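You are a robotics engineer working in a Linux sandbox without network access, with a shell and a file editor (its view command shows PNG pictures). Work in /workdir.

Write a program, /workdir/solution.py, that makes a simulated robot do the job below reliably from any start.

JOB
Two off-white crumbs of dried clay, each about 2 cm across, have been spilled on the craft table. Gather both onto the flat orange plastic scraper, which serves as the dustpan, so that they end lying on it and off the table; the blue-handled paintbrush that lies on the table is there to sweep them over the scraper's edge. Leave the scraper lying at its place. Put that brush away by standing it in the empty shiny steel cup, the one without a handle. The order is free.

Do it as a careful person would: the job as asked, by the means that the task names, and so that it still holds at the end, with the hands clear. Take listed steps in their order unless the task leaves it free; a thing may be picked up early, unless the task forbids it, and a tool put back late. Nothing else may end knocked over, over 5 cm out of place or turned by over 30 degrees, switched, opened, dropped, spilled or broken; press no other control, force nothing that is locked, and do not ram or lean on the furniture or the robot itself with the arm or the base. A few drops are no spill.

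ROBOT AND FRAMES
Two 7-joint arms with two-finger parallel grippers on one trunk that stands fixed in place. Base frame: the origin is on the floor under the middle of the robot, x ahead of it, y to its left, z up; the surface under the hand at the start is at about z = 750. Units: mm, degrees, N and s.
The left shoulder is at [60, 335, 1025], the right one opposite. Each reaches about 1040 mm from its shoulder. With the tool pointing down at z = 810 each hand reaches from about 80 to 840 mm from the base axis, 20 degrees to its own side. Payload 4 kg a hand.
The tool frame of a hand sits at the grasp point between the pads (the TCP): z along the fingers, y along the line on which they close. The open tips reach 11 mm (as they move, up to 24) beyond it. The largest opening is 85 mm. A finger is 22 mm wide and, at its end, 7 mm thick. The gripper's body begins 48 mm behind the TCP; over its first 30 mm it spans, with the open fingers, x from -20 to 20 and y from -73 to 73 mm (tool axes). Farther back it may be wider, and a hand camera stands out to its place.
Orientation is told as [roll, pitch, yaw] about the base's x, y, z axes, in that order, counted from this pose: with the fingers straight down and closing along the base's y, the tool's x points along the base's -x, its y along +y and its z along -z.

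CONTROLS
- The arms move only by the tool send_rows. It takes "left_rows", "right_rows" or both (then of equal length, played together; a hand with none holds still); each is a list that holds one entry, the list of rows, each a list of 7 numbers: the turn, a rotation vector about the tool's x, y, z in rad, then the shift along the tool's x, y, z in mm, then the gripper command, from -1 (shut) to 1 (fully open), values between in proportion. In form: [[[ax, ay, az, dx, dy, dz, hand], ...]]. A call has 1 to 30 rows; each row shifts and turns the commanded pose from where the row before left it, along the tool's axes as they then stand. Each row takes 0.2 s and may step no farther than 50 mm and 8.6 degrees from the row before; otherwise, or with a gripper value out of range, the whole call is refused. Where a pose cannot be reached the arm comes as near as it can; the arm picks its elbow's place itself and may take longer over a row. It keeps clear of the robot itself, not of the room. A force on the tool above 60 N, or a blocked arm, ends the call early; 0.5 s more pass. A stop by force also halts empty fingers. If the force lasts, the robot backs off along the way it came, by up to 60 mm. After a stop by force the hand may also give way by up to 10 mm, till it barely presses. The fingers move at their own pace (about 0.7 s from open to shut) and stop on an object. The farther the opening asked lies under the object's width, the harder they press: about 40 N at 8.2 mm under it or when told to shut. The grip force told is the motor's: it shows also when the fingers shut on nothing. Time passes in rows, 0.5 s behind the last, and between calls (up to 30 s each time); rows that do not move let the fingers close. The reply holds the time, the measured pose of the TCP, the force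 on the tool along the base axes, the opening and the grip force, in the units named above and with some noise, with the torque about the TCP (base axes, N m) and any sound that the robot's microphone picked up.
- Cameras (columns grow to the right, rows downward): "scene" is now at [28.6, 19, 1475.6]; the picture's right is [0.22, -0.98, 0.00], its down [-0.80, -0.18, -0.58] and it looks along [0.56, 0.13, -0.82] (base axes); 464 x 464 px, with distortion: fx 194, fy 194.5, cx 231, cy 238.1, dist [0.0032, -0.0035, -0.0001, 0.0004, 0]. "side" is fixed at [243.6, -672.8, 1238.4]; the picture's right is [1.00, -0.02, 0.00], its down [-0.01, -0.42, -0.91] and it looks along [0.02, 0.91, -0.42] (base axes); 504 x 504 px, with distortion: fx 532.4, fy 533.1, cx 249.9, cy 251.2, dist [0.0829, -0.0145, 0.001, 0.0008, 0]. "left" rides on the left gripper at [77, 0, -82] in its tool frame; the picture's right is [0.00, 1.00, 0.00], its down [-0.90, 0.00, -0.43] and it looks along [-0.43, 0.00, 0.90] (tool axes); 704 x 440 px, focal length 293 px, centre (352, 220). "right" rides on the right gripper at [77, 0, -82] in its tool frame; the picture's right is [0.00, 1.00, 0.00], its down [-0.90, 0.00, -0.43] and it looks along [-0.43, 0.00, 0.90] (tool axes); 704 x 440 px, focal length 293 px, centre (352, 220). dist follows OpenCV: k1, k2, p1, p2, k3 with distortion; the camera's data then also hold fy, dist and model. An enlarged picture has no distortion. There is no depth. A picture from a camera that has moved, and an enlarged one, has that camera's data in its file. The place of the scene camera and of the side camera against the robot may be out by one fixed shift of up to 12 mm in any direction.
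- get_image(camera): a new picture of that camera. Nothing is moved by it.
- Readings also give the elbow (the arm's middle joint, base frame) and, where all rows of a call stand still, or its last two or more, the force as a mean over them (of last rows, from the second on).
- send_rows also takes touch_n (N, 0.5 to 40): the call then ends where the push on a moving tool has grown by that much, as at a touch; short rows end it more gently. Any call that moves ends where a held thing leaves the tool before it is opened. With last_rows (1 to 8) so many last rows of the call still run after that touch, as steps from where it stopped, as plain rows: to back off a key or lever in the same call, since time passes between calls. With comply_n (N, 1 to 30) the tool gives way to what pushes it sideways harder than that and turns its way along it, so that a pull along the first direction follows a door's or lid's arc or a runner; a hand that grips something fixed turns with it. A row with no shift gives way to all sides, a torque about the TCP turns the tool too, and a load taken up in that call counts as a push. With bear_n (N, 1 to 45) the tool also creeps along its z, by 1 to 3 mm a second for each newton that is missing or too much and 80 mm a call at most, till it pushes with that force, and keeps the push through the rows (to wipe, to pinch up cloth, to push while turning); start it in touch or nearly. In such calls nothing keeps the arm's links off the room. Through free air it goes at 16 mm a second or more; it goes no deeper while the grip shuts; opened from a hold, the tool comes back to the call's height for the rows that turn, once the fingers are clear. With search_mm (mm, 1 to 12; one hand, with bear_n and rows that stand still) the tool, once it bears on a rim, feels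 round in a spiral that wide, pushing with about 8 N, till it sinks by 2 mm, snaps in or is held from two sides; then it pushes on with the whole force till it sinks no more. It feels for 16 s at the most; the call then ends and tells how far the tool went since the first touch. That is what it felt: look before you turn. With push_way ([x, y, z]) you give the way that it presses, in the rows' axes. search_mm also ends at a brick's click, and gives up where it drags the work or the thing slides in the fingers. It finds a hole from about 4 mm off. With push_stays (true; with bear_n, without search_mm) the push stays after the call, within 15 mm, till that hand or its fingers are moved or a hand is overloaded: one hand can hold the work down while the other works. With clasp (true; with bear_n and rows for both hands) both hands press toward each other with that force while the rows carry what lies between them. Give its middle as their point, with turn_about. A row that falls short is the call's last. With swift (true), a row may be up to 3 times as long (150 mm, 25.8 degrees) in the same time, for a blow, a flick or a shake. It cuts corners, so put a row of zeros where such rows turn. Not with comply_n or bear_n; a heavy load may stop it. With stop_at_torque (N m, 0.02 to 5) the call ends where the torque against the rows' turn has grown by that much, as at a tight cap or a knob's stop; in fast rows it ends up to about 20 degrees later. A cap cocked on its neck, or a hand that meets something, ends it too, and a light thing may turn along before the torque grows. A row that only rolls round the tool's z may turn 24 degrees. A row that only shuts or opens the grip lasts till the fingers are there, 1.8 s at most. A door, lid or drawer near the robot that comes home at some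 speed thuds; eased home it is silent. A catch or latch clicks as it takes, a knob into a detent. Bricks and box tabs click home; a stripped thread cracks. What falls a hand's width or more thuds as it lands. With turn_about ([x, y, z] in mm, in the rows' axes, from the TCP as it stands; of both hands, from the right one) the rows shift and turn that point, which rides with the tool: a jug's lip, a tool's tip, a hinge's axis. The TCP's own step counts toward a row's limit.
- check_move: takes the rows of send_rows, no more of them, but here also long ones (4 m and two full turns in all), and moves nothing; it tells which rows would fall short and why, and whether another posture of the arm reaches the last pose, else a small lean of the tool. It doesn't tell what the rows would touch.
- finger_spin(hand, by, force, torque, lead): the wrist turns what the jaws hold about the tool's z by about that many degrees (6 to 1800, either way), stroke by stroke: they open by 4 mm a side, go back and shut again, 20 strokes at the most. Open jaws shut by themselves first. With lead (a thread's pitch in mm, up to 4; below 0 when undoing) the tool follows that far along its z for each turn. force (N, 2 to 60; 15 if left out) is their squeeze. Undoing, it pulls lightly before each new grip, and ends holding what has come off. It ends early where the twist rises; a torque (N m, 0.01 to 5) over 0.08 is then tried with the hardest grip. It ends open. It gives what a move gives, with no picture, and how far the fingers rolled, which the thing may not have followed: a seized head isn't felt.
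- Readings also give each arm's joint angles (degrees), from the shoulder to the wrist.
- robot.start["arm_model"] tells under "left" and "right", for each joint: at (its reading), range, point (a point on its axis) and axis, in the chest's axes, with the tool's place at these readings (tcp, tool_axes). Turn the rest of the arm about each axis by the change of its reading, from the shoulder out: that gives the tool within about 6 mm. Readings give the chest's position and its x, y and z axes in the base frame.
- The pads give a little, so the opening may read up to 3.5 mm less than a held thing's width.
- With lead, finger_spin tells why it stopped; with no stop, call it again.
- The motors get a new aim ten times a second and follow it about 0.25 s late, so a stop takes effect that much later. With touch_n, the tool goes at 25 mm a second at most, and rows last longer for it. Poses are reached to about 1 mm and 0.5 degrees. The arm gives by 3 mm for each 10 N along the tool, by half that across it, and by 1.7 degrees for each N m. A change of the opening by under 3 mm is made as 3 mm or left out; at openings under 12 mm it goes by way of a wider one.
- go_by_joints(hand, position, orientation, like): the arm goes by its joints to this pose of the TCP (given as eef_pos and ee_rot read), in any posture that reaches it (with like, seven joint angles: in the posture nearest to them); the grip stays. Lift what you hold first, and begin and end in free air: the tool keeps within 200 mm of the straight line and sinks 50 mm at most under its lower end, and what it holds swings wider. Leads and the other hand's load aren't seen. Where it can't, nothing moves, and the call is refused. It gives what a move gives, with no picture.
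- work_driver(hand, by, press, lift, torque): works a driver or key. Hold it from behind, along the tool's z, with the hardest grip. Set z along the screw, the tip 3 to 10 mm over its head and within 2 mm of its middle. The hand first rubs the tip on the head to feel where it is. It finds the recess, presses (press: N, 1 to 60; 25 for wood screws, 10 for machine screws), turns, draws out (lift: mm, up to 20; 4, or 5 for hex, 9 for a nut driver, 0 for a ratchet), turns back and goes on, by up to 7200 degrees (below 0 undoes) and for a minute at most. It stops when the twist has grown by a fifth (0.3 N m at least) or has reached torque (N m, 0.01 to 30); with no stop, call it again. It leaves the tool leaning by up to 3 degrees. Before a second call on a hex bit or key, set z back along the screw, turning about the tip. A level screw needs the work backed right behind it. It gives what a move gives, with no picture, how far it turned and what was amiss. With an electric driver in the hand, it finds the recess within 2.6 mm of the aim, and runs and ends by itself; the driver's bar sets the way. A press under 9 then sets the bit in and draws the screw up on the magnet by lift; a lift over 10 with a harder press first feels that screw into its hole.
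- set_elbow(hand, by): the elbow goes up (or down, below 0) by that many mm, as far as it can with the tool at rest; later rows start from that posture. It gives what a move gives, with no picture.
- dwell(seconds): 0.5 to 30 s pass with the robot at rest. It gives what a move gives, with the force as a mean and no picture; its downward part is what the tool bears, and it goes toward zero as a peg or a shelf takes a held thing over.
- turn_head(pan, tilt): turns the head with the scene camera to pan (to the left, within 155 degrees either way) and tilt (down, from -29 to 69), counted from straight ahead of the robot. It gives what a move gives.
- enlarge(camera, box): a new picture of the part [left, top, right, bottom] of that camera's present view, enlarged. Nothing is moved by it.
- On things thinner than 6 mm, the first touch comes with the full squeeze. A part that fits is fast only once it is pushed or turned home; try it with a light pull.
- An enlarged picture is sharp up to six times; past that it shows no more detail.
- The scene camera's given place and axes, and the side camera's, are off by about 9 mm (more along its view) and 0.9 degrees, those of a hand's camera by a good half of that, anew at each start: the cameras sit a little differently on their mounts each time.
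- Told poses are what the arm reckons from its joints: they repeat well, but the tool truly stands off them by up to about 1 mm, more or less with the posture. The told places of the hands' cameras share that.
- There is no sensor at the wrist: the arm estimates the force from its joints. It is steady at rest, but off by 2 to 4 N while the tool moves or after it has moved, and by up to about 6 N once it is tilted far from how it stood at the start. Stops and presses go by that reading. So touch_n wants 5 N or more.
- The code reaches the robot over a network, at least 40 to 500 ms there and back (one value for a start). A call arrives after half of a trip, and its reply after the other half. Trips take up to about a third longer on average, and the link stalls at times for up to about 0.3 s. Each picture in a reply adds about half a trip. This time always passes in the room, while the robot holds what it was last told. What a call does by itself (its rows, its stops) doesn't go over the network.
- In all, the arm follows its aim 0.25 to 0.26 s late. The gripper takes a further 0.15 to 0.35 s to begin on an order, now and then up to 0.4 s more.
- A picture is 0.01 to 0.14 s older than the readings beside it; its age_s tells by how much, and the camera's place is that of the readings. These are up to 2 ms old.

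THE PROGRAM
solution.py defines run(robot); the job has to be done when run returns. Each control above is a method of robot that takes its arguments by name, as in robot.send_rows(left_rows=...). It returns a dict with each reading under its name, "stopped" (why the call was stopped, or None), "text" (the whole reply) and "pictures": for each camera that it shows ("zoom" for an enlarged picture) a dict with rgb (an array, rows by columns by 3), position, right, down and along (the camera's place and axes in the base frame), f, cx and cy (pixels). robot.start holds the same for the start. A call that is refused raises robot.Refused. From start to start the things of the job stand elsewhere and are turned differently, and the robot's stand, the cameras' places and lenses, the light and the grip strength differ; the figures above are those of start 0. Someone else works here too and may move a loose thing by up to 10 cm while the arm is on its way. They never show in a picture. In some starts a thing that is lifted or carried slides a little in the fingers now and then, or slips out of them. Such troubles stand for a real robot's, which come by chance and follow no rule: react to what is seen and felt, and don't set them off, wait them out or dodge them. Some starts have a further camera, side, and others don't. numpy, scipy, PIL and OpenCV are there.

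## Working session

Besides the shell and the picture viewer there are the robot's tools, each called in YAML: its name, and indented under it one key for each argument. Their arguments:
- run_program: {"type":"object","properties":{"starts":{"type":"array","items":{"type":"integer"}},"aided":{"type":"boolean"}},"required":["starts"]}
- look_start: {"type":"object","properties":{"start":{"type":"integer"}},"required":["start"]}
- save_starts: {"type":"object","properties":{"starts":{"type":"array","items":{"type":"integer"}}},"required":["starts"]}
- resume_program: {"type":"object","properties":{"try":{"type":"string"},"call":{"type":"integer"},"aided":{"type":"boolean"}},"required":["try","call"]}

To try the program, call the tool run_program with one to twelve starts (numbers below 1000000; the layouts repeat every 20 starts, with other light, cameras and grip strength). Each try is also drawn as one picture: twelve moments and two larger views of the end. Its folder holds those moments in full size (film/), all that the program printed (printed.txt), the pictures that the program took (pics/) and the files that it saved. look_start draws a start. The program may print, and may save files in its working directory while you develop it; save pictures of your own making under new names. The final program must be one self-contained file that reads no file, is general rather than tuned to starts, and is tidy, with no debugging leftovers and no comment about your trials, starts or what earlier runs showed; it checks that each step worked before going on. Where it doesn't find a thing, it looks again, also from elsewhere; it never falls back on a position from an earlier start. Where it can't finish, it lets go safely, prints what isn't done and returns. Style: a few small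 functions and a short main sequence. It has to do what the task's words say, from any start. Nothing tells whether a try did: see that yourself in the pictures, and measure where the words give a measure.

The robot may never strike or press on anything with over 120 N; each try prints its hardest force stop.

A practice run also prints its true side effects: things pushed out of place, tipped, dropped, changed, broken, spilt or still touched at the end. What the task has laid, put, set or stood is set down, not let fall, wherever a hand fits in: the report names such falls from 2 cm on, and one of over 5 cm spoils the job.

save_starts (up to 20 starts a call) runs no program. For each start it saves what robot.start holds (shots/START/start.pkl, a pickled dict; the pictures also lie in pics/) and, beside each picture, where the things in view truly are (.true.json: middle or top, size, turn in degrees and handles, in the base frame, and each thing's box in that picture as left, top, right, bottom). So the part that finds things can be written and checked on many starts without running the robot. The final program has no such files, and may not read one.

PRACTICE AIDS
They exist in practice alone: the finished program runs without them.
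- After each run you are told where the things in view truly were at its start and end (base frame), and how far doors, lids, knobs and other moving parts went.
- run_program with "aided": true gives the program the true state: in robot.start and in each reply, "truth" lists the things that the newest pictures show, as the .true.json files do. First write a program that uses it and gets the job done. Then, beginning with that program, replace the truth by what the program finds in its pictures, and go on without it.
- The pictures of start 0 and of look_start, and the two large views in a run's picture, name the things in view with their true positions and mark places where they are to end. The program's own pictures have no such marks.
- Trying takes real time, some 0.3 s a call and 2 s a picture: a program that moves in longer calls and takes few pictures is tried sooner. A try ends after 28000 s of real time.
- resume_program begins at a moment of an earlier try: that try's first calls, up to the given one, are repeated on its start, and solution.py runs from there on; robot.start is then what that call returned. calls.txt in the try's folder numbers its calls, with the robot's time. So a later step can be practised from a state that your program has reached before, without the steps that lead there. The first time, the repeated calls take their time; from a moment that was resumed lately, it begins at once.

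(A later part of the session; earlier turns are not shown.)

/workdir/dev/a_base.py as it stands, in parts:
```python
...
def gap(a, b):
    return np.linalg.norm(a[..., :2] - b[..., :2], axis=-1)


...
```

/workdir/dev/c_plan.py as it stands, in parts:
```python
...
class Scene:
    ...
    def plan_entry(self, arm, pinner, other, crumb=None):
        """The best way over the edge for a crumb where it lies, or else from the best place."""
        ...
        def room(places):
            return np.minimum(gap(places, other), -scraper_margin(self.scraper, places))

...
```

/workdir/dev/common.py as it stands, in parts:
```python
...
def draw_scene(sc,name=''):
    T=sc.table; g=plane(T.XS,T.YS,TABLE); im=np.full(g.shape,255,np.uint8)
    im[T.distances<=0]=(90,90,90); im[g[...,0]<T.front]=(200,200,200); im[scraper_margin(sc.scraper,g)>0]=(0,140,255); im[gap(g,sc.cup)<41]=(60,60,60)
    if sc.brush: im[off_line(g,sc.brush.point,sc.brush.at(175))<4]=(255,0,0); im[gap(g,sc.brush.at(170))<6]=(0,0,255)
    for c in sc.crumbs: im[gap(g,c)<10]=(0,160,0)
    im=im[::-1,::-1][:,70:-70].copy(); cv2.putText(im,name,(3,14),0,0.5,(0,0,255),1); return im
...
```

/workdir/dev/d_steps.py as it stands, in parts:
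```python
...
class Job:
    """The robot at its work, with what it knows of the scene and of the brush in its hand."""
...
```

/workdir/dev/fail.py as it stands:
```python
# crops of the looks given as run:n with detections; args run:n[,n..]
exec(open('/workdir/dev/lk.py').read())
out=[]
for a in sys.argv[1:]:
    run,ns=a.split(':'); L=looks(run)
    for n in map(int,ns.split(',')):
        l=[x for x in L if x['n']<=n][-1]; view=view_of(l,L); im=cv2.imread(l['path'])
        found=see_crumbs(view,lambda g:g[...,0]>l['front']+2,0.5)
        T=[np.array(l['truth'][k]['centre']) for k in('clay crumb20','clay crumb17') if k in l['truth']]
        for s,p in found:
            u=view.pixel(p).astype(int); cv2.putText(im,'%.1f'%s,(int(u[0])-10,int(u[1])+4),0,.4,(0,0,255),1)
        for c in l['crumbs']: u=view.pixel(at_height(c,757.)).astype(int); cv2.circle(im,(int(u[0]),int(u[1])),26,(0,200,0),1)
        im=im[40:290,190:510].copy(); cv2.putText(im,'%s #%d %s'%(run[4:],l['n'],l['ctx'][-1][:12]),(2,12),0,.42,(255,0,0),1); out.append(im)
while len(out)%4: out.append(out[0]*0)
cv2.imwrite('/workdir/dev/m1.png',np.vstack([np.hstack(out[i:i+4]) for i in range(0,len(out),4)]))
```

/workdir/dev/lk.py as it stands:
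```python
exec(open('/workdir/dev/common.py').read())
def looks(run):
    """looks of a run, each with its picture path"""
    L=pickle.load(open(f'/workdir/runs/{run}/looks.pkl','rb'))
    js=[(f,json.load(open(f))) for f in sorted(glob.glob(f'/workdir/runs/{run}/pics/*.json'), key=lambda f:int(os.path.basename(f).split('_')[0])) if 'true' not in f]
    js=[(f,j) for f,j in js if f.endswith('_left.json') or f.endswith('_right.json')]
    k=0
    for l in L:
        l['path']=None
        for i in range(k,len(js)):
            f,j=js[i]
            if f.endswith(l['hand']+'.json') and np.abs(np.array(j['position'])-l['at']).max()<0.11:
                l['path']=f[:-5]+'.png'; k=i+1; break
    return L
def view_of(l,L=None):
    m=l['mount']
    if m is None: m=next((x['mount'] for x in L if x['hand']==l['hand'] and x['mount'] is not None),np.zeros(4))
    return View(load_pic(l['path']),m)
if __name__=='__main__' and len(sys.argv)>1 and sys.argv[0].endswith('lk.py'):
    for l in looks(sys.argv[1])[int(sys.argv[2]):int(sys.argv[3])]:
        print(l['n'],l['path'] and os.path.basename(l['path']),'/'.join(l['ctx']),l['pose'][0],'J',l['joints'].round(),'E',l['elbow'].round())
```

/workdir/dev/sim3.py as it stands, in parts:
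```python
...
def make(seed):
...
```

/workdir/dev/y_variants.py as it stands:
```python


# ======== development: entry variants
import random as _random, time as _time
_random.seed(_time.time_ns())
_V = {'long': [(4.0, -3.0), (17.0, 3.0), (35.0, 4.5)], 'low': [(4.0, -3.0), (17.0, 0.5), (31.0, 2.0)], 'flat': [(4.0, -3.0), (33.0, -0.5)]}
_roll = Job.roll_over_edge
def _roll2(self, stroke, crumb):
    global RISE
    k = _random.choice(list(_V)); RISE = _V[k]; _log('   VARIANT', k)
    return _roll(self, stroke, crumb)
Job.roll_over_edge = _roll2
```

run_program:
  starts: [141,147,155,157,161,167,175,177,195,187,156,152]
  aided: true

```text
start 141: the program ran to its end; ended at 318 s after 202 calls; force stops 0; side effects: none; picture: runs/025_start141/film.png
truly, at the start (base frame, mm): blue paintbrush middle [482.0, -93.0, 754.0], turned 81.0 degrees; clay crumb middle [327.0, 33.0, 757.0], turned -106.0 degrees; orange plastic scraper middle [318.0, -196.0, 751.0], turned 87.0 degrees; clay crumb middle [376.0, -63.0, 756.0], turned 173.0 degrees; steel tool cup middle [509.0, 185.0, 795.0], turned 128.0 degrees; patterned mug middle [570.0, 364.0, 797.0], turned 150.0 degrees; peach clay ball middle [662.0, 211.0, 765.0]; small wire coil middle [664.0, 208.0, 755.0], turned 90.0 degrees; crumpled tissue middle [682.0, 76.0, 760.0]; white clay disc middle [698.0, 133.0, 754.0]; red clay punch middle [677.0, 267.0, 763.0], turned 90.0 degrees; yellow clay punch middle [672.0, 278.0, 763.0], turned 90.0 degrees; small clear box middle [675.0, 272.0, 759.0], turned 125.0 degrees; clay berry pot middle [663.0, -328.0, 775.0], turned 170.0 degrees; short pink modelling tool middle [744.0, 212.0, 754.0], turned 96.0 degrees
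truly, at the end (base frame, mm): blue paintbrush middle [496.0, 202.0, 825.0], turned 122.0 degrees; clay crumb middle [307.0, -231.0, 759.0], turned 160.0 degrees; orange plastic scraper middle [318.0, -199.0, 751.0], turned 87.0 degrees; clay crumb middle [318.0, -207.0, 758.0], turned 162.0 degrees; steel tool cup middle [509.0, 185.0, 795.0], turned 128.0 degrees; pink needle tool middle [350.0, 549.0, 753.0], turned 90.0 degrees; clear clay press plate middle [568.0, 525.0, 767.0], turned 98.0 degrees; grey work tile middle [600.0, -700.0, 753.0], turned 85.0 degrees; unpainted puppy figurine middle [638.0, -550.0, 776.0], turned 100.0 degrees; white paint tube middle [590.0, 798.0, 751.0], turned 85.0 degrees; sky blue paint tube middle [629.0, 798.0, 751.0], turned 85.0 degrees; patterned mug middle [570.0, 364.0, 797.0], turned 150.0 degrees; thick wire coil middle [692.0, 582.0, 755.0], turned 90.0 degrees
truly, parts that move: long-nose pliers handle turns from 0 (shut) to 14 (open) degrees: -0 at the start, -0 to -0 on the way, -0 at the end

start 147: the program ran to its end; ended at 674 s after 288 calls; force stops 0; side effects: none; picture: runs/025_start147/film.png
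truly, at the start (base frame, mm): blue paintbrush middle [599.0, -56.0, 754.0], turned 59.0 degrees; clay crumb middle [385.0, -56.0, 757.0], turned -112.0 degrees; orange plastic scraper middle [591.0, -246.0, 751.0], turned -78.0 degrees; clay crumb middle [346.0, 53.0, 756.0], turned -60.0 degrees; steel tool cup middle [555.0, 167.0, 795.0], turned 133.0 degrees; peach clay ball middle [712.0, 260.0, 765.0]; crumpled tissue middle [732.0, 126.0, 760.0]; patterned mug middle [620.0, 413.0, 797.0], turned 150.0 degrees; small wire coil middle [714.0, 258.0, 755.0], turned 90.0 degrees; white clay disc middle [748.0, 183.0, 754.0]; clay berry pot middle [713.0, -278.0, 775.0], turned 170.0 degrees; red clay punch middle [728.0, 316.0, 763.0], turned 90.0 degrees; yellow clay punch middle [723.0, 328.0, 763.0], turned 90.0 degrees
truly, at the end (base frame, mm): blue paintbrush middle [552.0, 147.0, 825.0], turned -99.0 degrees; clay crumb middle [461.0, -143.0, 757.0], turned -103.0 degrees; orange plastic scraper middle [591.0, -246.0, 751.0], turned -78.0 degrees; clay crumb middle [346.0, 53.0, 756.0], turned -60.0 degrees; steel tool cup middle [555.0, 167.0, 795.0], turned 133.0 degrees; pink needle tool middle [400.0, 599.0, 753.0], turned 90.0 degrees; clear clay press plate middle [618.0, 575.0, 767.0], turned 98.0 degrees; grey work tile middle [650.0, -650.0, 753.0], turned 85.0 degrees; patterned mug middle [620.0, 413.0, 797.0], turned 150.0 degrees; unpainted puppy figurine middle [688.0, -500.0, 776.0], turned 100.0 degrees
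truly, parts that move: long-nose pliers handle turns from 0 (shut) to 14 (open) degrees: -0 at the start, -0 to -0 on the way, -0 at the end; spray button slides from 0 (shut) to 4 (open) mm: -0 at the start, -0 to -0 on the way, -0 at the end
Not done: gathering the crumbs onto the scraper.

start 155: the program ran to its end; ended at 395 s after 252 calls; force stops 0; side effects: none; picture: runs/025_start155/film.png
truly, at the start (base frame, mm): blue paintbrush middle [567.0, 30.0, 754.0], turned 114.0 degrees; clay crumb middle [359.0, -43.0, 757.0], turned -152.0 degrees; orange plastic scraper middle [507.0, -402.0, 751.0], turned -70.0 degrees; clay crumb middle [328.0, -296.0, 756.0], turned 84.0 degrees; steel tool cup middle [570.0, 180.0, 795.0], turned 90.0 degrees; clay berry pot middle [663.0, -278.0, 775.0], turned 170.0 degrees; clay pebble pot middle [669.0, -334.0, 775.0], turned 130.0 degrees; clay flower pot middle [675.0, -390.0, 775.0], turned 90.0 degrees; checked drying tray middle [660.0, -290.0, 754.0], turned 90.0 degrees; unpainted puppy figurine middle [638.0, -500.0, 776.0], turned 100.0 degrees; crumpled tissue middle [682.0, 126.0, 760.0]; peach clay ball middle [662.0, 261.0, 765.0]
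truly, at the end (base frame, mm): blue paintbrush middle [592.0, 175.0, 825.0], turned -16.0 degrees; clay crumb middle [505.0, -380.0, 759.0], turned 128.0 degrees; orange plastic scraper middle [510.0, -404.0, 751.0], turned -70.0 degrees; clay crumb middle [507.0, -396.0, 758.0], turned -22.0 degrees; steel tool cup middle [571.0, 180.0, 795.0], turned 89.0 degrees; pink needle tool middle [350.0, 599.0, 753.0], turned 90.0 degrees; clear clay press plate middle [568.0, 575.0, 767.0], turned 98.0 degrees; grey work tile middle [600.0, -650.0, 753.0], turned 85.0 degrees; patterned mug middle [570.0, 414.0, 797.0], turned 150.0 degrees; unpainted puppy figurine middle [638.0, -500.0, 776.0], turned 100.0 degrees; white paint tube middle [590.0, 848.0, 751.0], turned 85.0 degrees; thick wire coil middle [692.0, 632.0, 755.0], turned 90.0 degrees
truly, parts that move: long-nose pliers handle turns from 0 (shut) to 14 (open) degrees: -0 at the start, -0 to -0 on the way, -0 at the end; spray button slides from 0 (shut) to 4 (open) mm: -0 at the start, -0 to -0 on the way, -0 at the end

start 157: the program ran to its end; ended at 269 s after 175 calls; force stops 0; side effects: none; picture: runs/025_start157/film.png
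truly, at the start (base frame, mm): blue paintbrush middle [312.0, -79.0, 754.0], turned -99.0 degrees; clay crumb middle [411.0, -24.0, 757.0], turned -151.0 degrees; orange plastic scraper middle [501.0, -49.0, 751.0], turned -7.0 degrees; clay crumb middle [271.0, -209.0, 756.0], turned 19.0 degrees; steel tool cup middle [460.0, 317.0, 795.0], turned -25.0 degrees; clay berry pot middle [613.0, -228.0, 775.0], turned 170.0 degrees; clay pebble pot middle [619.0, -284.0, 775.0], turned 130.0 degrees; checked drying tray middle [610.0, -240.0, 754.0], turned 90.0 degrees; crumpled tissue middle [632.0, 176.0, 760.0]; peach clay ball middle [612.0, 310.0, 765.0]
truly, at the end (base frame, mm): blue paintbrush middle [455.0, 338.0, 825.0], turned 106.0 degrees; clay crumb middle [498.0, -50.0, 759.0], turned -132.0 degrees; orange plastic scraper middle [502.0, -50.0, 751.0], turned -7.0 degrees; clay crumb middle [466.0, -48.0, 758.0], turned -120.0 degrees; steel tool cup middle [460.0, 318.0, 795.0], turned -25.0 degrees; pink needle tool middle [300.0, 649.0, 753.0], turned 90.0 degrees; clear clay press plate middle [518.0, 625.0, 767.0], turned 98.0 degrees; grey work tile middle [550.0, -600.0, 753.0], turned 85.0 degrees; patterned mug middle [520.0, 463.0, 797.0], turned 150.0 degrees; unpainted puppy figurine middle [588.0, -450.0, 776.0], turned 100.0 degrees; thick wire coil middle [642.0, 682.0, 755.0], turned 90.0 degrees; sealed white clay pack middle [632.0, 519.0, 757.0]; white paint tube middle [540.0, 898.0, 751.0], turned 85.0 degrees; sky blue paint tube middle [579.0, 898.0, 751.0], turned 85.0 degrees
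truly, parts that move: long-nose pliers handle turns from 0 (shut) to 14 (open) degrees: -0 at the start, -0 to -0 on the way, -0 at the end

start 161: the program ran to its end; ended at 359 s after 198 calls; force stops 0; side effects: none; picture: runs/025_start161/film.png
truly, at the start (base frame, mm): blue paintbrush middle [482.0, -94.0, 754.0], turned 81.0 degrees; clay crumb middle [327.0, 32.0, 757.0], turned -106.0 degrees; orange plastic scraper middle [317.0, -197.0, 751.0], turned 87.0 degrees; clay crumb middle [376.0, -63.0, 756.0], turned 173.0 degrees; steel tool cup middle [509.0, 185.0, 795.0], turned 128.0 degrees; patterned mug middle [570.0, 363.0, 797.0], turned 150.0 degrees; peach clay ball middle [662.0, 210.0, 765.0]; small wire coil middle [664.0, 208.0, 755.0], turned 90.0 degrees; crumpled tissue middle [682.0, 76.0, 760.0]; red clay punch middle [678.0, 266.0, 763.0], turned 90.0 degrees; yellow clay punch middle [673.0, 278.0, 763.0], turned 90.0 degrees
truly, at the end (base frame, mm): blue paintbrush middle [496.0, 214.0, 837.0], turned 121.0 degrees; clay crumb middle [314.0, -230.0, 759.0], turned 18.0 degrees; orange plastic scraper middle [317.0, -198.0, 751.0], turned 87.0 degrees; clay crumb middle [318.0, -201.0, 758.0], turned 161.0 degrees; steel tool cup middle [509.0, 186.0, 795.0], turned 129.0 degrees; pink needle tool middle [350.0, 549.0, 753.0], turned 90.0 degrees; clear clay press plate middle [568.0, 525.0, 767.0], turned 98.0 degrees; grey work tile middle [600.0, -700.0, 753.0], turned 85.0 degrees; unpainted puppy figurine middle [638.0, -550.0, 776.0], turned 100.0 degrees; white paint tube middle [590.0, 798.0, 751.0], turned 85.0 degrees; white paint cap middle [590.0, 846.0, 757.0], turned 85.0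 degrees; sky blue paint tube middle [629.0, 798.0, 751.0], turned 85.0 degrees; patterned mug middle [570.0, 363.0, 797.0], turned 150.0 degrees; sky blue paint cap middle [629.0, 846.0, 757.0], turned 85.0 degrees; thick wire coil middle [692.0, 582.0, 755.0], turned 90.0 degrees
truly, parts that move: long-nose pliers handle turns from 0 (shut) to 14 (open) degrees: -0 at the start, -0 to -0 on the way, -0 at the end

start 167: the program ran to its end; ended at 268 s after 177 calls; force stops 0; side effects: none; picture: runs/025_start167/film.png
truly, at the start (base frame, mm): blue paintbrush middle [599.0, -56.0, 754.0], turned 59.0 degrees; clay crumb middle [385.0, -56.0, 757.0], turned -112.0 degrees; orange plastic scraper middle [591.0, -246.0, 751.0], turned -78.0 degrees; clay crumb middle [346.0, 53.0, 756.0], turned -60.0 degrees; steel tool cup middle [555.0, 167.0, 795.0], turned 133.0 degrees; patterned mug middle [620.0, 413.0, 797.0], turned 150.0 degrees; peach clay ball middle [712.0, 260.0, 765.0]; small wire coil middle [714.0, 258.0, 755.0], turned 90.0 degrees
truly, at the end (base frame, mm): blue paintbrush middle [552.0, 146.0, 825.0], turned -103.0 degrees; clay crumb middle [587.0, -239.0, 759.0], turned 135.0 degrees; orange plastic scraper middle [591.0, -247.0, 751.0], turned -78.0 degrees; clay crumb middle [579.0, -217.0, 758.0], turned 160.0 degrees; steel tool cup middle [555.0, 167.0, 795.0], turned 133.0 degrees; pink needle tool middle [400.0, 599.0, 753.0], turned 90.0 degrees; clear clay press plate middle [618.0, 575.0, 767.0], turned 98.0 degrees; grey work tile middle [650.0, -650.0, 753.0], turned 85.0 degrees; patterned mug middle [620.0, 413.0, 797.0], turned 150.0 degrees; unpainted puppy figurine middle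 [688.0, -500.0, 776.0], turned 100.0 degrees
truly, parts that move: long-nose pliers handle turns from 0 (shut) to 14 (open) degrees: -0 at the start, -0 to -0 on the way, -0 at the end; spray button slides from 0 (shut) to 4 (open) mm: -0 at the start, -0 to -0 on the way, -0 at the end

start 175: the program ran to its end; ended at 463 s after 280 calls; force stops 0; side effects: none; picture: runs/025_start175/film.png
truly, at the start (base frame, mm): blue paintbrush middle [567.0, 30.0, 754.0], turned 114.0 degrees; clay crumb middle [359.0, -43.0, 757.0], turned -152.0 degrees; orange plastic scraper middle [507.0, -402.0, 751.0], turned -70.0 degrees; clay crumb middle [328.0, -296.0, 756.0], turned 84.0 degrees; steel tool cup middle [570.0, 180.0, 795.0], turned 90.0 degrees; crumpled tissue middle [682.0, 126.0, 760.0]; clay berry pot middle [663.0, -278.0, 775.0], turned 170.0 degrees; clay pebble pot middle [669.0, -334.0, 775.0], turned 130.0 degrees; clay flower pot middle [675.0, -390.0, 775.0], turned 90.0 degrees; checked drying tray middle [660.0, -290.0, 754.0], turned 90.0 degrees; unpainted puppy figurine middle [638.0, -500.0, 776.0], turned 100.0 degrees; peach clay ball middle [662.0, 261.0, 765.0]; white clay disc middle [698.0, 183.0, 754.0]; small wire coil middle [664.0, 258.0, 755.0], turned 90.0 degrees
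truly, at the end (base frame, mm): blue paintbrush middle [586.0, 207.0, 837.0], turned 60.0 degrees; clay crumb middle [506.0, -374.0, 759.0], turned -54.0 degrees; orange plastic scraper middle [510.0, -405.0, 751.0], turned -70.0 degrees; clay crumb middle [509.0, -400.0, 758.0], turned 15.0 degrees; steel tool cup middle [570.0, 180.0, 795.0], turned 90.0 degrees; pink needle tool middle [350.0, 599.0, 753.0], turned 90.0 degrees; clear clay press plate middle [568.0, 575.0, 767.0], turned 98.0 degrees; grey work tile middle [600.0, -650.0, 753.0], turned 85.0 degrees; patterned mug middle [570.0, 414.0, 797.0], turned 150.0 degrees; unpainted puppy figurine middle [638.0, -500.0, 776.0], turned 100.0 degrees; thick wire coil middle [692.0, 632.0, 755.0], turned 90.0 degrees
truly, parts that move: long-nose pliers handle turns from 0 (shut) to 14 (open) degrees: -0 at the start, -0 to -0 on the way, -0 at the end; round-nose pliers handle turns from 0 (shut) to 17 (open) degrees: -0 at the start, -0 to -0 on the way, -0 at the end; spray button slides from 0 (shut) to 4 (open) mm: -0 at the start, -0 to -0 on the way, -0 at the end

start 177: the program ran to its end; ended at 756 s after 365 calls; force stops 0; side effects: none; picture: runs/025_start177/film.png
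truly, at the start (base frame, mm): blue paintbrush middle [312.0, -79.0, 754.0], turned -99.0 degrees; clay crumb middle [411.0, -24.0, 757.0], turned -151.0 degrees; orange plastic scraper middle [501.0, -48.0, 751.0], turned -7.0 degrees; clay crumb middle [271.0, -209.0, 756.0], turned 19.0 degrees; steel tool cup middle [460.0, 317.0, 795.0], turned -25.0 degrees; clay berry pot middle [613.0, -228.0, 775.0], turned 170.0 degrees; clay pebble pot middle [619.0, -284.0, 775.0], turned 130.0 degrees; peach clay ball middle [612.0, 311.0, 765.0]; crumpled tissue middle [632.0, 176.0, 760.0]; checked drying tray middle [610.0, -240.0, 754.0], turned 90.0 degrees; small wire coil middle [614.0, 308.0, 755.0], turned 90.0 degrees; clay flower pot middle [625.0, -340.0, 775.0], turned 90.0 degrees; patterned mug middle [520.0, 464.0, 797.0], turned 150.0 degrees; white clay disc middle [648.0, 233.0, 754.0]
truly, at the end (base frame, mm): blue paintbrush middle [456.0, 338.0, 825.0], turned 103.0 degrees; clay crumb middle [500.0, -46.0, 759.0], turned -152.0 degrees; orange plastic scraper middle [503.0, -48.0, 751.0], turned -7.0 degrees; clay crumb middle [271.0, -209.0, 756.0], turned 19.0 degrees; steel tool cup middle [460.0, 317.0, 795.0], turned -25.0 degrees; pink needle tool middle [300.0, 649.0, 753.0], turned 90.0 degrees; clear clay press plate middle [518.0, 625.0, 767.0], turned 98.0 degrees; grey work tile middle [550.0, -600.0, 753.0], turned 85.0 degrees; patterned mug middle [520.0, 464.0, 797.0], turned 150.0 degrees; unpainted puppy figurine middle [588.0, -450.0, 776.0], turned 100.0 degrees; thick wire coil middle [642.0, 682.0, 755.0], turned 90.0 degrees; sealed white clay pack middle [631.0, 520.0, 757.0]; white paint tube middle [540.0, 898.0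, 751.0], turned 85.0 degrees; sky blue paint tube middle [579.0, 898.0, 751.0], turned 85.0 degrees
truly, parts that move: long-nose pliers handle turns from 0 (shut) to 14 (open) degrees: -0 at the start, -0 to -0 on the way, -0 at the end
Not done: gathering the crumbs onto the scraper. The last trouble: there is no clear way from a crumb to its place on the scraper.

start 195: the program ran to its end; ended at 473 s after 319 calls; force stops 0; side effects: none; picture: runs/025_start195/film.png
truly, at the start (base frame, mm): blue paintbrush middle [567.0, 30.0, 754.0], turned 114.0 degrees; clay crumb middle [359.0, -43.0, 757.0], turned -152.0 degrees; orange plastic scraper middle [507.0, -402.0, 751.0], turned -70.0 degrees; clay crumb middle [328.0, -296.0, 756.0], turned 84.0 degrees; steel tool cup middle [570.0, 180.0, 795.0], turned 90.0 degrees; clay berry pot middle [663.0, -278.0, 775.0], turned 170.0 degrees; clay pebble pot middle [669.0, -334.0, 775.0], turned 130.0 degrees; checked drying tray middle [660.0, -290.0, 754.0], turned 90.0 degrees; clay flower pot middle [675.0, -390.0, 775.0], turned 90.0 degrees; crumpled tissue middle [682.0, 126.0, 760.0]; unpainted puppy figurine middle [638.0, -500.0, 776.0], turned 100.0 degrees; peach clay ball middle [662.0, 261.0, 765.0]; white clay disc middle [698.0, 183.0, 754.0]; small wire coil middle [664.0, 258.0, 755.0], turned 90.0 degrees; black saucepan middle [805.0, -71.0, 817.0], turned -36.0 degrees; white tile middle [738.0, -28.0, 755.0], turned 93.0 degrees
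truly, at the end (base frame, mm): blue paintbrush middle [591.0, 175.0, 825.0], turned -14.0 degrees; clay crumb middle [492.0, -378.0, 759.0], turned 118.0 degrees; orange plastic scraper middle [513.0, -407.0, 751.0], turned -70.0 degrees; clay crumb middle [512.0, -401.0, 758.0], turned -47.0 degrees; steel tool cup middle [571.0, 180.0, 795.0], turned 90.0 degrees; pink needle tool middle [350.0, 599.0, 753.0], turned 90.0 degrees; clear clay press plate middle [568.0, 575.0, 767.0], turned 98.0 degrees; grey work tile middle [600.0, -650.0, 753.0], turned 85.0 degrees; patterned mug middle [570.0, 414.0, 797.0], turned 150.0 degrees; unpainted puppy figurine middle [638.0, -500.0, 776.0], turned 100.0 degrees; thick wire coil middle [692.0, 632.0, 755.0], turned 90.0 degrees
truly, parts that move: long-nose pliers handle turns from 0 (shut) to 14 (open) degrees: -0 at the start, -0 to -0 on the way, -0 at the end; round-nose pliers handle turns from 0 (shut) to 17 (open) degrees: -0 at the start, -0 to -0 on the way, -0 at the end; spray button slides from 0 (shut) to 4 (open) mm: -0 at the start, -0 to -0 on the way, -0 at the end

start 187: the program ran to its end; ended at 648 s after 288 calls; force stops 0; side effects: none; picture: runs/025_start187/film.png
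truly, at the start (base frame, mm): blue paintbrush middle [599.0, -56.0, 754.0], turned 59.0 degrees; clay crumb middle [385.0, -55.0, 757.0], turned -112.0 degrees; orange plastic scraper middle [591.0, -246.0, 751.0], turned -78.0 degrees; clay crumb middle [346.0, 53.0, 756.0], turned -60.0 degrees; steel tool cup middle [555.0, 167.0, 795.0], turned 133.0 degrees; patterned mug middle [620.0, 414.0, 797.0], turned 150.0 degrees; peach clay ball middle [712.0, 261.0, 765.0]; crumpled tissue middle [732.0, 126.0, 760.0]; small wire coil middle [714.0, 258.0, 755.0], turned 90.0 degrees; white clay disc middle [748.0, 183.0, 754.0]
truly, at the end (base frame, mm): blue paintbrush middle [567.0, 186.0, 825.0], turned 58.0 degrees; clay crumb middle [460.0, -143.0, 757.0], turned -103.0 degrees; orange plastic scraper middle [591.0, -246.0, 751.0], turned -78.0 degrees; clay crumb middle [346.0, 53.0, 756.0], turned -60.0 degrees; steel tool cup middle [556.0, 168.0, 795.0], turned 133.0 degrees; pink needle tool middle [400.0, 599.0, 753.0], turned 90.0 degrees; clear clay press plate middle [618.0, 575.0, 767.0], turned 98.0 degrees; grey work tile middle [650.0, -650.0, 753.0], turned 85.0 degrees; patterned mug middle [620.0, 414.0, 797.0], turned 150.0 degrees
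truly, parts that move: long-nose pliers handle turns from 0 (shut) to 14 (open) degrees: -0 at the start, -0 to -0 on the way, -0 at the end; spray button slides from 0 (shut) to 4 (open) mm: -0 at the start, -0 to -0 on the way, -0 at the end
Not done: gathering the crumbs onto the scraper.

start 156: the program ran to its end; ended at 572 s after 442 calls; force stops 0; side effects: none; picture: runs/025_start156/film.png
truly, at the start (base frame, mm): blue paintbrush middle [390.0, 1.0, 754.0], turned 105.0 degrees; clay crumb middle [553.0, -270.0, 757.0], turned -112.0 degrees; orange plastic scraper middle [559.0, -65.0, 751.0], turned 171.0 degrees; clay crumb middle [250.0, -142.0, 756.0], turned -167.0 degrees; steel tool cup middle [485.0, 56.0, 795.0], turned 56.0 degrees; crumpled tissue middle [682.0, 76.0, 760.0]; peach clay ball middle [662.0, 211.0, 765.0]; white clay disc middle [698.0, 133.0, 754.0]; small wire coil middle [664.0, 208.0, 755.0], turned 90.0 degrees; clay berry pot middle [663.0, -328.0, 775.0], turned 170.0 degrees; clay pebble pot middle [669.0, -384.0, 775.0], turned 130.0 degrees; checked drying tray middle [660.0, -340.0, 754.0], turned 90.0 degrees; spray button middle [849.0, 159.0, 849.0], slid to -0.0 (shut 0.0, open 4.0); red clay punch middle [677.0, 267.0, 763.0], turned 90.0 degrees; black saucepan middle [805.0, -121.0, 817.0], turned -36.0 degrees; yellow clay punch middle [672.0, 278.0, 763.0], turned 90.0 degrees
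truly, at the end (base frame, mm): blue paintbrush middle [471.0, 84.0, 837.0], turned 120.0 degrees; clay crumb middle [579.0, -68.0, 759.0], turned 32.0 degrees; orange plastic scraper middle [560.0, -63.0, 751.0], turned 171.0 degrees; clay crumb middle [598.0, -66.0, 758.0], turned 6.0 degrees; steel tool cup middle [485.0, 56.0, 795.0], turned 56.0 degrees; pink needle tool middle [350.0, 549.0, 753.0], turned 90.0 degrees; clear clay press plate middle [568.0, 525.0, 767.0], turned 98.0 degrees; grey work tile middle [600.0, -700.0, 753.0], turned 85.0 degrees; unpainted puppy figurine middle [638.0, -550.0, 776.0], turned 100.0 degrees; white paint tube middle [590.0, 798.0, 751.0], turned 85.0 degrees; sky blue paint tube middle [629.0, 798.0, 751.0], turned 85.0 degrees; patterned mug middle [570.0, 364.0, 797.0], turned 150.0 degrees; thick wire coil middle [692.0, 582.0, 755.0], turned 90.0 degrees
truly, parts that move: spray button slides from 0 (shut) to 4 (open) mm: -0 at the start, -0 to -0 on the way, -0 at the end

start 152: the program ran to its end; ended at 332 s after 249 calls; force stops 0; side effects: none; picture: runs/025_start152/film.png
truly, at the start (base frame, mm): blue paintbrush middle [506.0, -321.0, 754.0], turned -97.0 degrees; clay crumb middle [528.0, 182.0, 757.0], turned -56.0 degrees; orange plastic scraper middle [324.0, -356.0, 751.0], turned -122.0 degrees; clay crumb middle [311.0, -26.0, 756.0], turned -2.0 degrees; steel tool cup middle [607.0, 214.0, 795.0], turned 94.0 degrees
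truly, at the end (base frame, mm): blue paintbrush middle [616.0, 244.0, 837.0], turned 75.0 degrees; clay crumb middle [347.0, -333.0, 759.0], turned -42.0 degrees; orange plastic scraper middle [325.0, -357.0, 751.0], turned -122.0 degrees; clay crumb middle [331.0, -349.0, 759.0], turned -46.0 degrees; steel tool cup middle [607.0, 214.0, 795.0], turned 94.0 degrees; pink needle tool middle [400.0, 599.0, 753.0], turned 90.0 degrees; clear clay press plate middle [618.0, 575.0, 767.0], turned 98.0 degrees; grey work tile middle [650.0, -650.0, 753.0], turned 85.0 degrees; patterned mug middle [620.0, 413.0, 797.0], turned 150.0 degrees
truly, parts that move: long-nose pliers handle turns from 0 (shut) to 14 (open) degrees: -0 at the start, -0 to -0 on the way, -0 at the end; spray button slides from 0 (shut) to 4 (open) mm: -0 at the start, -0 to -0 on the way, -0 at the end
```

```bash
cd /workdir; cat > dev/show.sh <<'EOF'
sed -E 's/ m[0-9]+,[0-9]+//; s/sweep_over_edge/EDGE/' runs/$1/log.txt | grep -v "lay_down\|pick_up" | cut -c1-${2:-170}
EOF
cat > dev/entries.sh <<'EOF'
for f in runs/$1*/log.txt; do echo -n "$(echo $f | cut -c15-17): "; grep -A1 VARIANT $f | grep -v '^--' | paste - - | sed -E 's/.*VARIANT ([a-zA-Z0-9]+).* (s-?1 r-?[0-9]+) .*\| T (.*) S.*/\1 \2 \3;/' | tr '\n' ' ' | sed -E 's/\(-?[0-9]{3},-?[0-9]+[^)]*\)//g; s/\(-?[0-9]+,-?[0-9]{3}[^)]*\)//g; s/ +/ /g'; echo; done
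EOF
sh dev/entries.sh 025; sh dev/show.sh 025_start147 | head -14; sh dev/show.sh 025_start177 | head -24; cat dev/sim3.out
```

```text
141: flat s1 r-35 (15,2 t144); flat s1 r-35 (16,9 t144) (41,-0 t148); 
147: 
152: flat s1 r-18 (15,4 t144); flat s1 r-18 (16,6 t148) (39,1 t128); 
155: long s1 r-35 (15,4 t153); low s1 r-35 (-17,-1) (39,1 t148); flat s1 r-35 (18,-7 t153) (40,-0 t148); 
156: long s-1 r0 (46,-26) ; low s-1 r0 (12,-1 t148) ; long s-1 r0 (38,-5 t110) (10,-3 t144); 
157: flat s1 r-35 (19,-2 t153) ; long s1 r-35 (45,-0 t153) (13,-2 t144); 
161: flat s1 r-35 (12,3 t153); low s1 r-35 (16,1 t153) (46,-1 t153); 
167: long s1 r-35 (3,-2 t87) ; long s1 r-35 (40,-2 t142) (17,-6 t144); 
175: low s1 r-35 (10,9 t144); low s1 r-35 (39,-27) (42,0 t144); long s1 r-35 (18,7 t153) (43,1 t144); 
177: flat s1 r-35 (-18,5) ; flat s1 r-35 (18,-3 t153) ; 
187: 
195: low s1 r-35 (-17,1); low s1 r-35 (-15,-0); low s1 r-35 (-12,-2); flat s1 r-35 (17,-1 t144); long s1 r-35 (14,-10 t144) (43,1 t144); 
 38 #13 survey True (-180,-162) (-295,-179) | T (-180,-162) (-295,-177) S591,-246,-78
 78 #36 sweep l 386,-55>460,-144 s1 r0  (-80,-106) (-295,-179) | T (-79,-106) (-295,-177) S591,-246,-78
 85 #39 sweep l 462,-142>577,-177 s-1 r30  (-78,-113) (-295,-179) | T (-79,-106) (-295,-177) S591,-246,-78
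 92 #42 sweep l 455,-145>483,-156 s1 r0  (-81,-107) (-295,-179) | T (-79,-106) (-295,-177) S591,-246,-78
 99 #45 sweep l 461,-141>577,-177 s-1 r30  (-77,-114) (-295,-179) | T (-79,-106) (-295,-177) S591,-246,-78
107 #48 sweep l 454,-146>482,-156 s1 r0  (-81,-107) (-295,-179) | T (-79,-106) (-295,-177) S591,-246,-78
114 #51 sweep l 461,-141>577,-177 s-1 r30  (-78,-114) (-295,-179) | T (-79,-106) (-295,-177) S591,-246,-78
122 #54 sweep l 455,-145>483,-156 s1 r0  (-81,-107) (-295,-179) | T (-79,-106) (-295,-177) S591,-246,-78
129 #57 sweep l 461,-140>577,-177 s-1 r30  (-78,-114) (-295,-179) | T (-79,-106) (-295,-177) S591,-246,-78
137 #60 sweep l 454,-145>482,-156 s1 r0  (-82,-107) (-295,-179) | T (-79,-106) (-295,-177) S591,-246,-78
144 #63 sweep l 460,-140>577,-177 s-1 r30  (-78,-114) (-295,-179) | T (-79,-106) (-295,-177) S591,-246,-78
151 #66 sweep l 454,-145>482,-155 s1 r0  (-81,-107) (-295,-179) | T (-79,-106) (-295,-177) S591,-246,-78
158 #69 sweep l 460,-140>577,-177 s-1 r30  (-78,-114) (-295,-179) | T (-79,-106) (-295,-177) S591,-246,-78
166 #72 sweep l 454,-146>482,-156 s1 r0  (-82,-107) (-295,-179) | T (-79,-106) (-295,-177) S591,-246,-78
 39 #13 survey True (-43,15) (-163,-185) | T (-44,13) (-160,-188) S501,-48,-7
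 81 #36 sweep r 410,-24>429,-40 s1 r0  (-22,4) (-161,-186) | T (-22,2) (-160,-188) S501,-48,-7
 99 #46    VARIANT flat
111 #54 EDGE c194 r 428,-35>466,-43 s1 r-35  (-19,6) (-164,-185) | T (-18,5) (-161,-187) S502,-49,-7
144 #81 EDGE c328 r 434,-35>469,-44 s1 r-35 !! the left arm cannot get to a pose
161 #90 EDGE c329 r 435,-35>469,-44 s1 r-35 !! the left arm cannot get to a pose
177 #101 sweep r 435,-36>385,-36 s1 r0  (-67,-3) (-166,-186) | T (-66,-3) (-161,-187) S502,-49,-7
177 #101 plan !! there is no clear way from a crumb to its place on the scraper
244 #129 survey True (-64,-1) (-162,-186) | T (-66,-3) (-161,-187) S502,-49,-7
266 #138 sweep r 387,-38>430,-41 s1 r0  (-23,1) (-161,-186) | T (-24,-1) (-161,-187) S502,-49,-7
273 #141 EDGE c425 r 428,-39>467,-44 s-1 r35  (-23,-1) (-167,-188) | T (-24,-1) (-161,-187) S502,-49,-7
282 #145 sweep r 434,-40>399,-5 s-1 r0  (-23,1) (-161,-187) | T (-24,-1) (-161,-187) S502,-49,-7
298 #155    VARIANT flat
315 #163 EDGE c326 r 428,-38>467,-43 s1 r-35  (25,-5) (-165,-185) | T (18,-3 t153) (-162,-188) S503,-48,-7
344 #187 sweep r 477,-50>494,-47 s1 r0  (20,-5) (-161,-187) | T (18,-3 t153) (-162,-188) S503,-48,-7
356 #195 sweep r 470,-49>496,-48 s-1 r0  (47,3) (-164,-189) | T (45,2 t163) (-162,-188) S503,-48,-7
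356 #195 plan !! there is no clear way from a crumb to its place on the scraper
403 #214 look_for [0]  (46,3) (-163,-189) | T (45,2 t163) (-162,-188) S503,-48,-7
403 #214 survey True (46,3) (-163,-189) | T (45,2 t163) (-162,-188) S503,-48,-7
403 #214 plan !! there is no clear way from a crumb to its place on the scraper
477 #245 look_for [0]  (46,3) (-163,-187) | T (45,2 t163) (-162,-188) S503,-48,-7
477 #245 survey True (46,3) (-163,-187) | T (45,2 t163) (-162,-188) S503,-48,-7
477 #245 plan !! there is no clear way from a crumb to its place on the scraper
522 #263 look_for [0]  (46,3) (-162,-189) | T (45,2 t163) (-162,-188) S503,-48,-7
174 190 soft 0 slides 22 swaps 3 roll35 10
22 False 5.7s no hand can take the
35 False 3.1s there is no clear wa
43 False 0.6s there is no clear wa
52 False 3.2s there is no clear wa
73 False 0.3s there is no clear wa
78 False 4.4s there is no clear wa
102 False 21.0s (r 87/0)[l].E63.there is no clear wa
115 False 2.7s there is no clear wa
142 False 1.0s there is no clear wa
149 False 10.6s (r 63/0)[r]./-30E75.there is no clear wa
153 False 1.9s there is no clear wa
156 False 8.5s <l 97,-17>(l 87/0)[r]...../-30E166.there is no clear wa
162 False 2.0s there is no clear wa
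173 False 16.6s (r 63/0)[r]./30.E70.there is no clear wa
175 False 9.1s there is no clear wa
187 False 4.4s there is no clear wa

real	23m0.781s
user	31m20.309s
sys	4m38.143s
```

```bash
cd /workdir && cat > dev/t26.py <<'EOF'
exec(open('/workdir/dev/sim3.py').read())
seeds=eval(sys.argv[1]); ims=[]
for s in seeds:
    sc=make(s); ims.append(draw_scene(sc,str(s))[:, 20:-20]); job=Job(FakeRobot)
    print(s,'room',sc.table.room(np.array(sc.crumbs)).round(),'cup',gap(np.array(sc.crumbs),sc.cup).round(),'entry',[int(min(9999,sc.plan_entry(a,a.partner,np.array([0,0,0.])).cost)) for a in job.arms],end=' | ')
ims+=[ims[0]*0]*(-len(ims)%4)
cv2.imwrite('pics/t21.png',cv2.resize(np.vstack([np.hstack(ims[i:i+4]) for i in range(0,len(ims),4)]),None,fx=.8,fy=.8,interpolation=cv2.INTER_AREA))
EOF
python dev/t26.py 22,35,43,52,73,78,102,115,142,149,153,156,162,173,175,187; python dev/fail.py 025_start147:39,42 025_start177:163,187
```

```text
22 room [365. 150.] cup [258. 399.] entry [9999, 83] | 35 room [267. 253.] cup [140. 169.] entry [9999, 145] | 43 room [208.  91.] cup [185. 138.] entry [9999, 9999] | 52 room [142. 339.] cup [234. 240.] entry [9999, 9999] | 73 room [298. 340.] cup [241. 453.] entry [9999, 9999] | 78 room [200. 152.] cup [277. 249.] entry [9999, 9999] | 102 room [281.  67.] cup [156.  99.] entry [63, 9999] | 115 room [293. 298.] cup [375. 509.] entry [9999, 9999] | 142 room [234. 293.] cup [168. 147.] entry [9999, 9999] | 149 room [66. 92.] cup [367.  94.] entry [9999, 75] | 153 room [222.  90.] cup [592. 157.] entry [9999, 9999] | 156 room [ 36. 349.] cup [148. 231.] entry [9999, 9999] | 162 room [192. 323.] cup [101. 154.] entry [9999, 9999] | 173 room [91. 62.] cup [ 85. 464.] entry [9999, 70] | 175 room [268. 156.] cup [392.  95.] entry [9999, 9999] | 187 room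 [272. 267.] cup [295. 490.] entry [9999, 9999] | 
```

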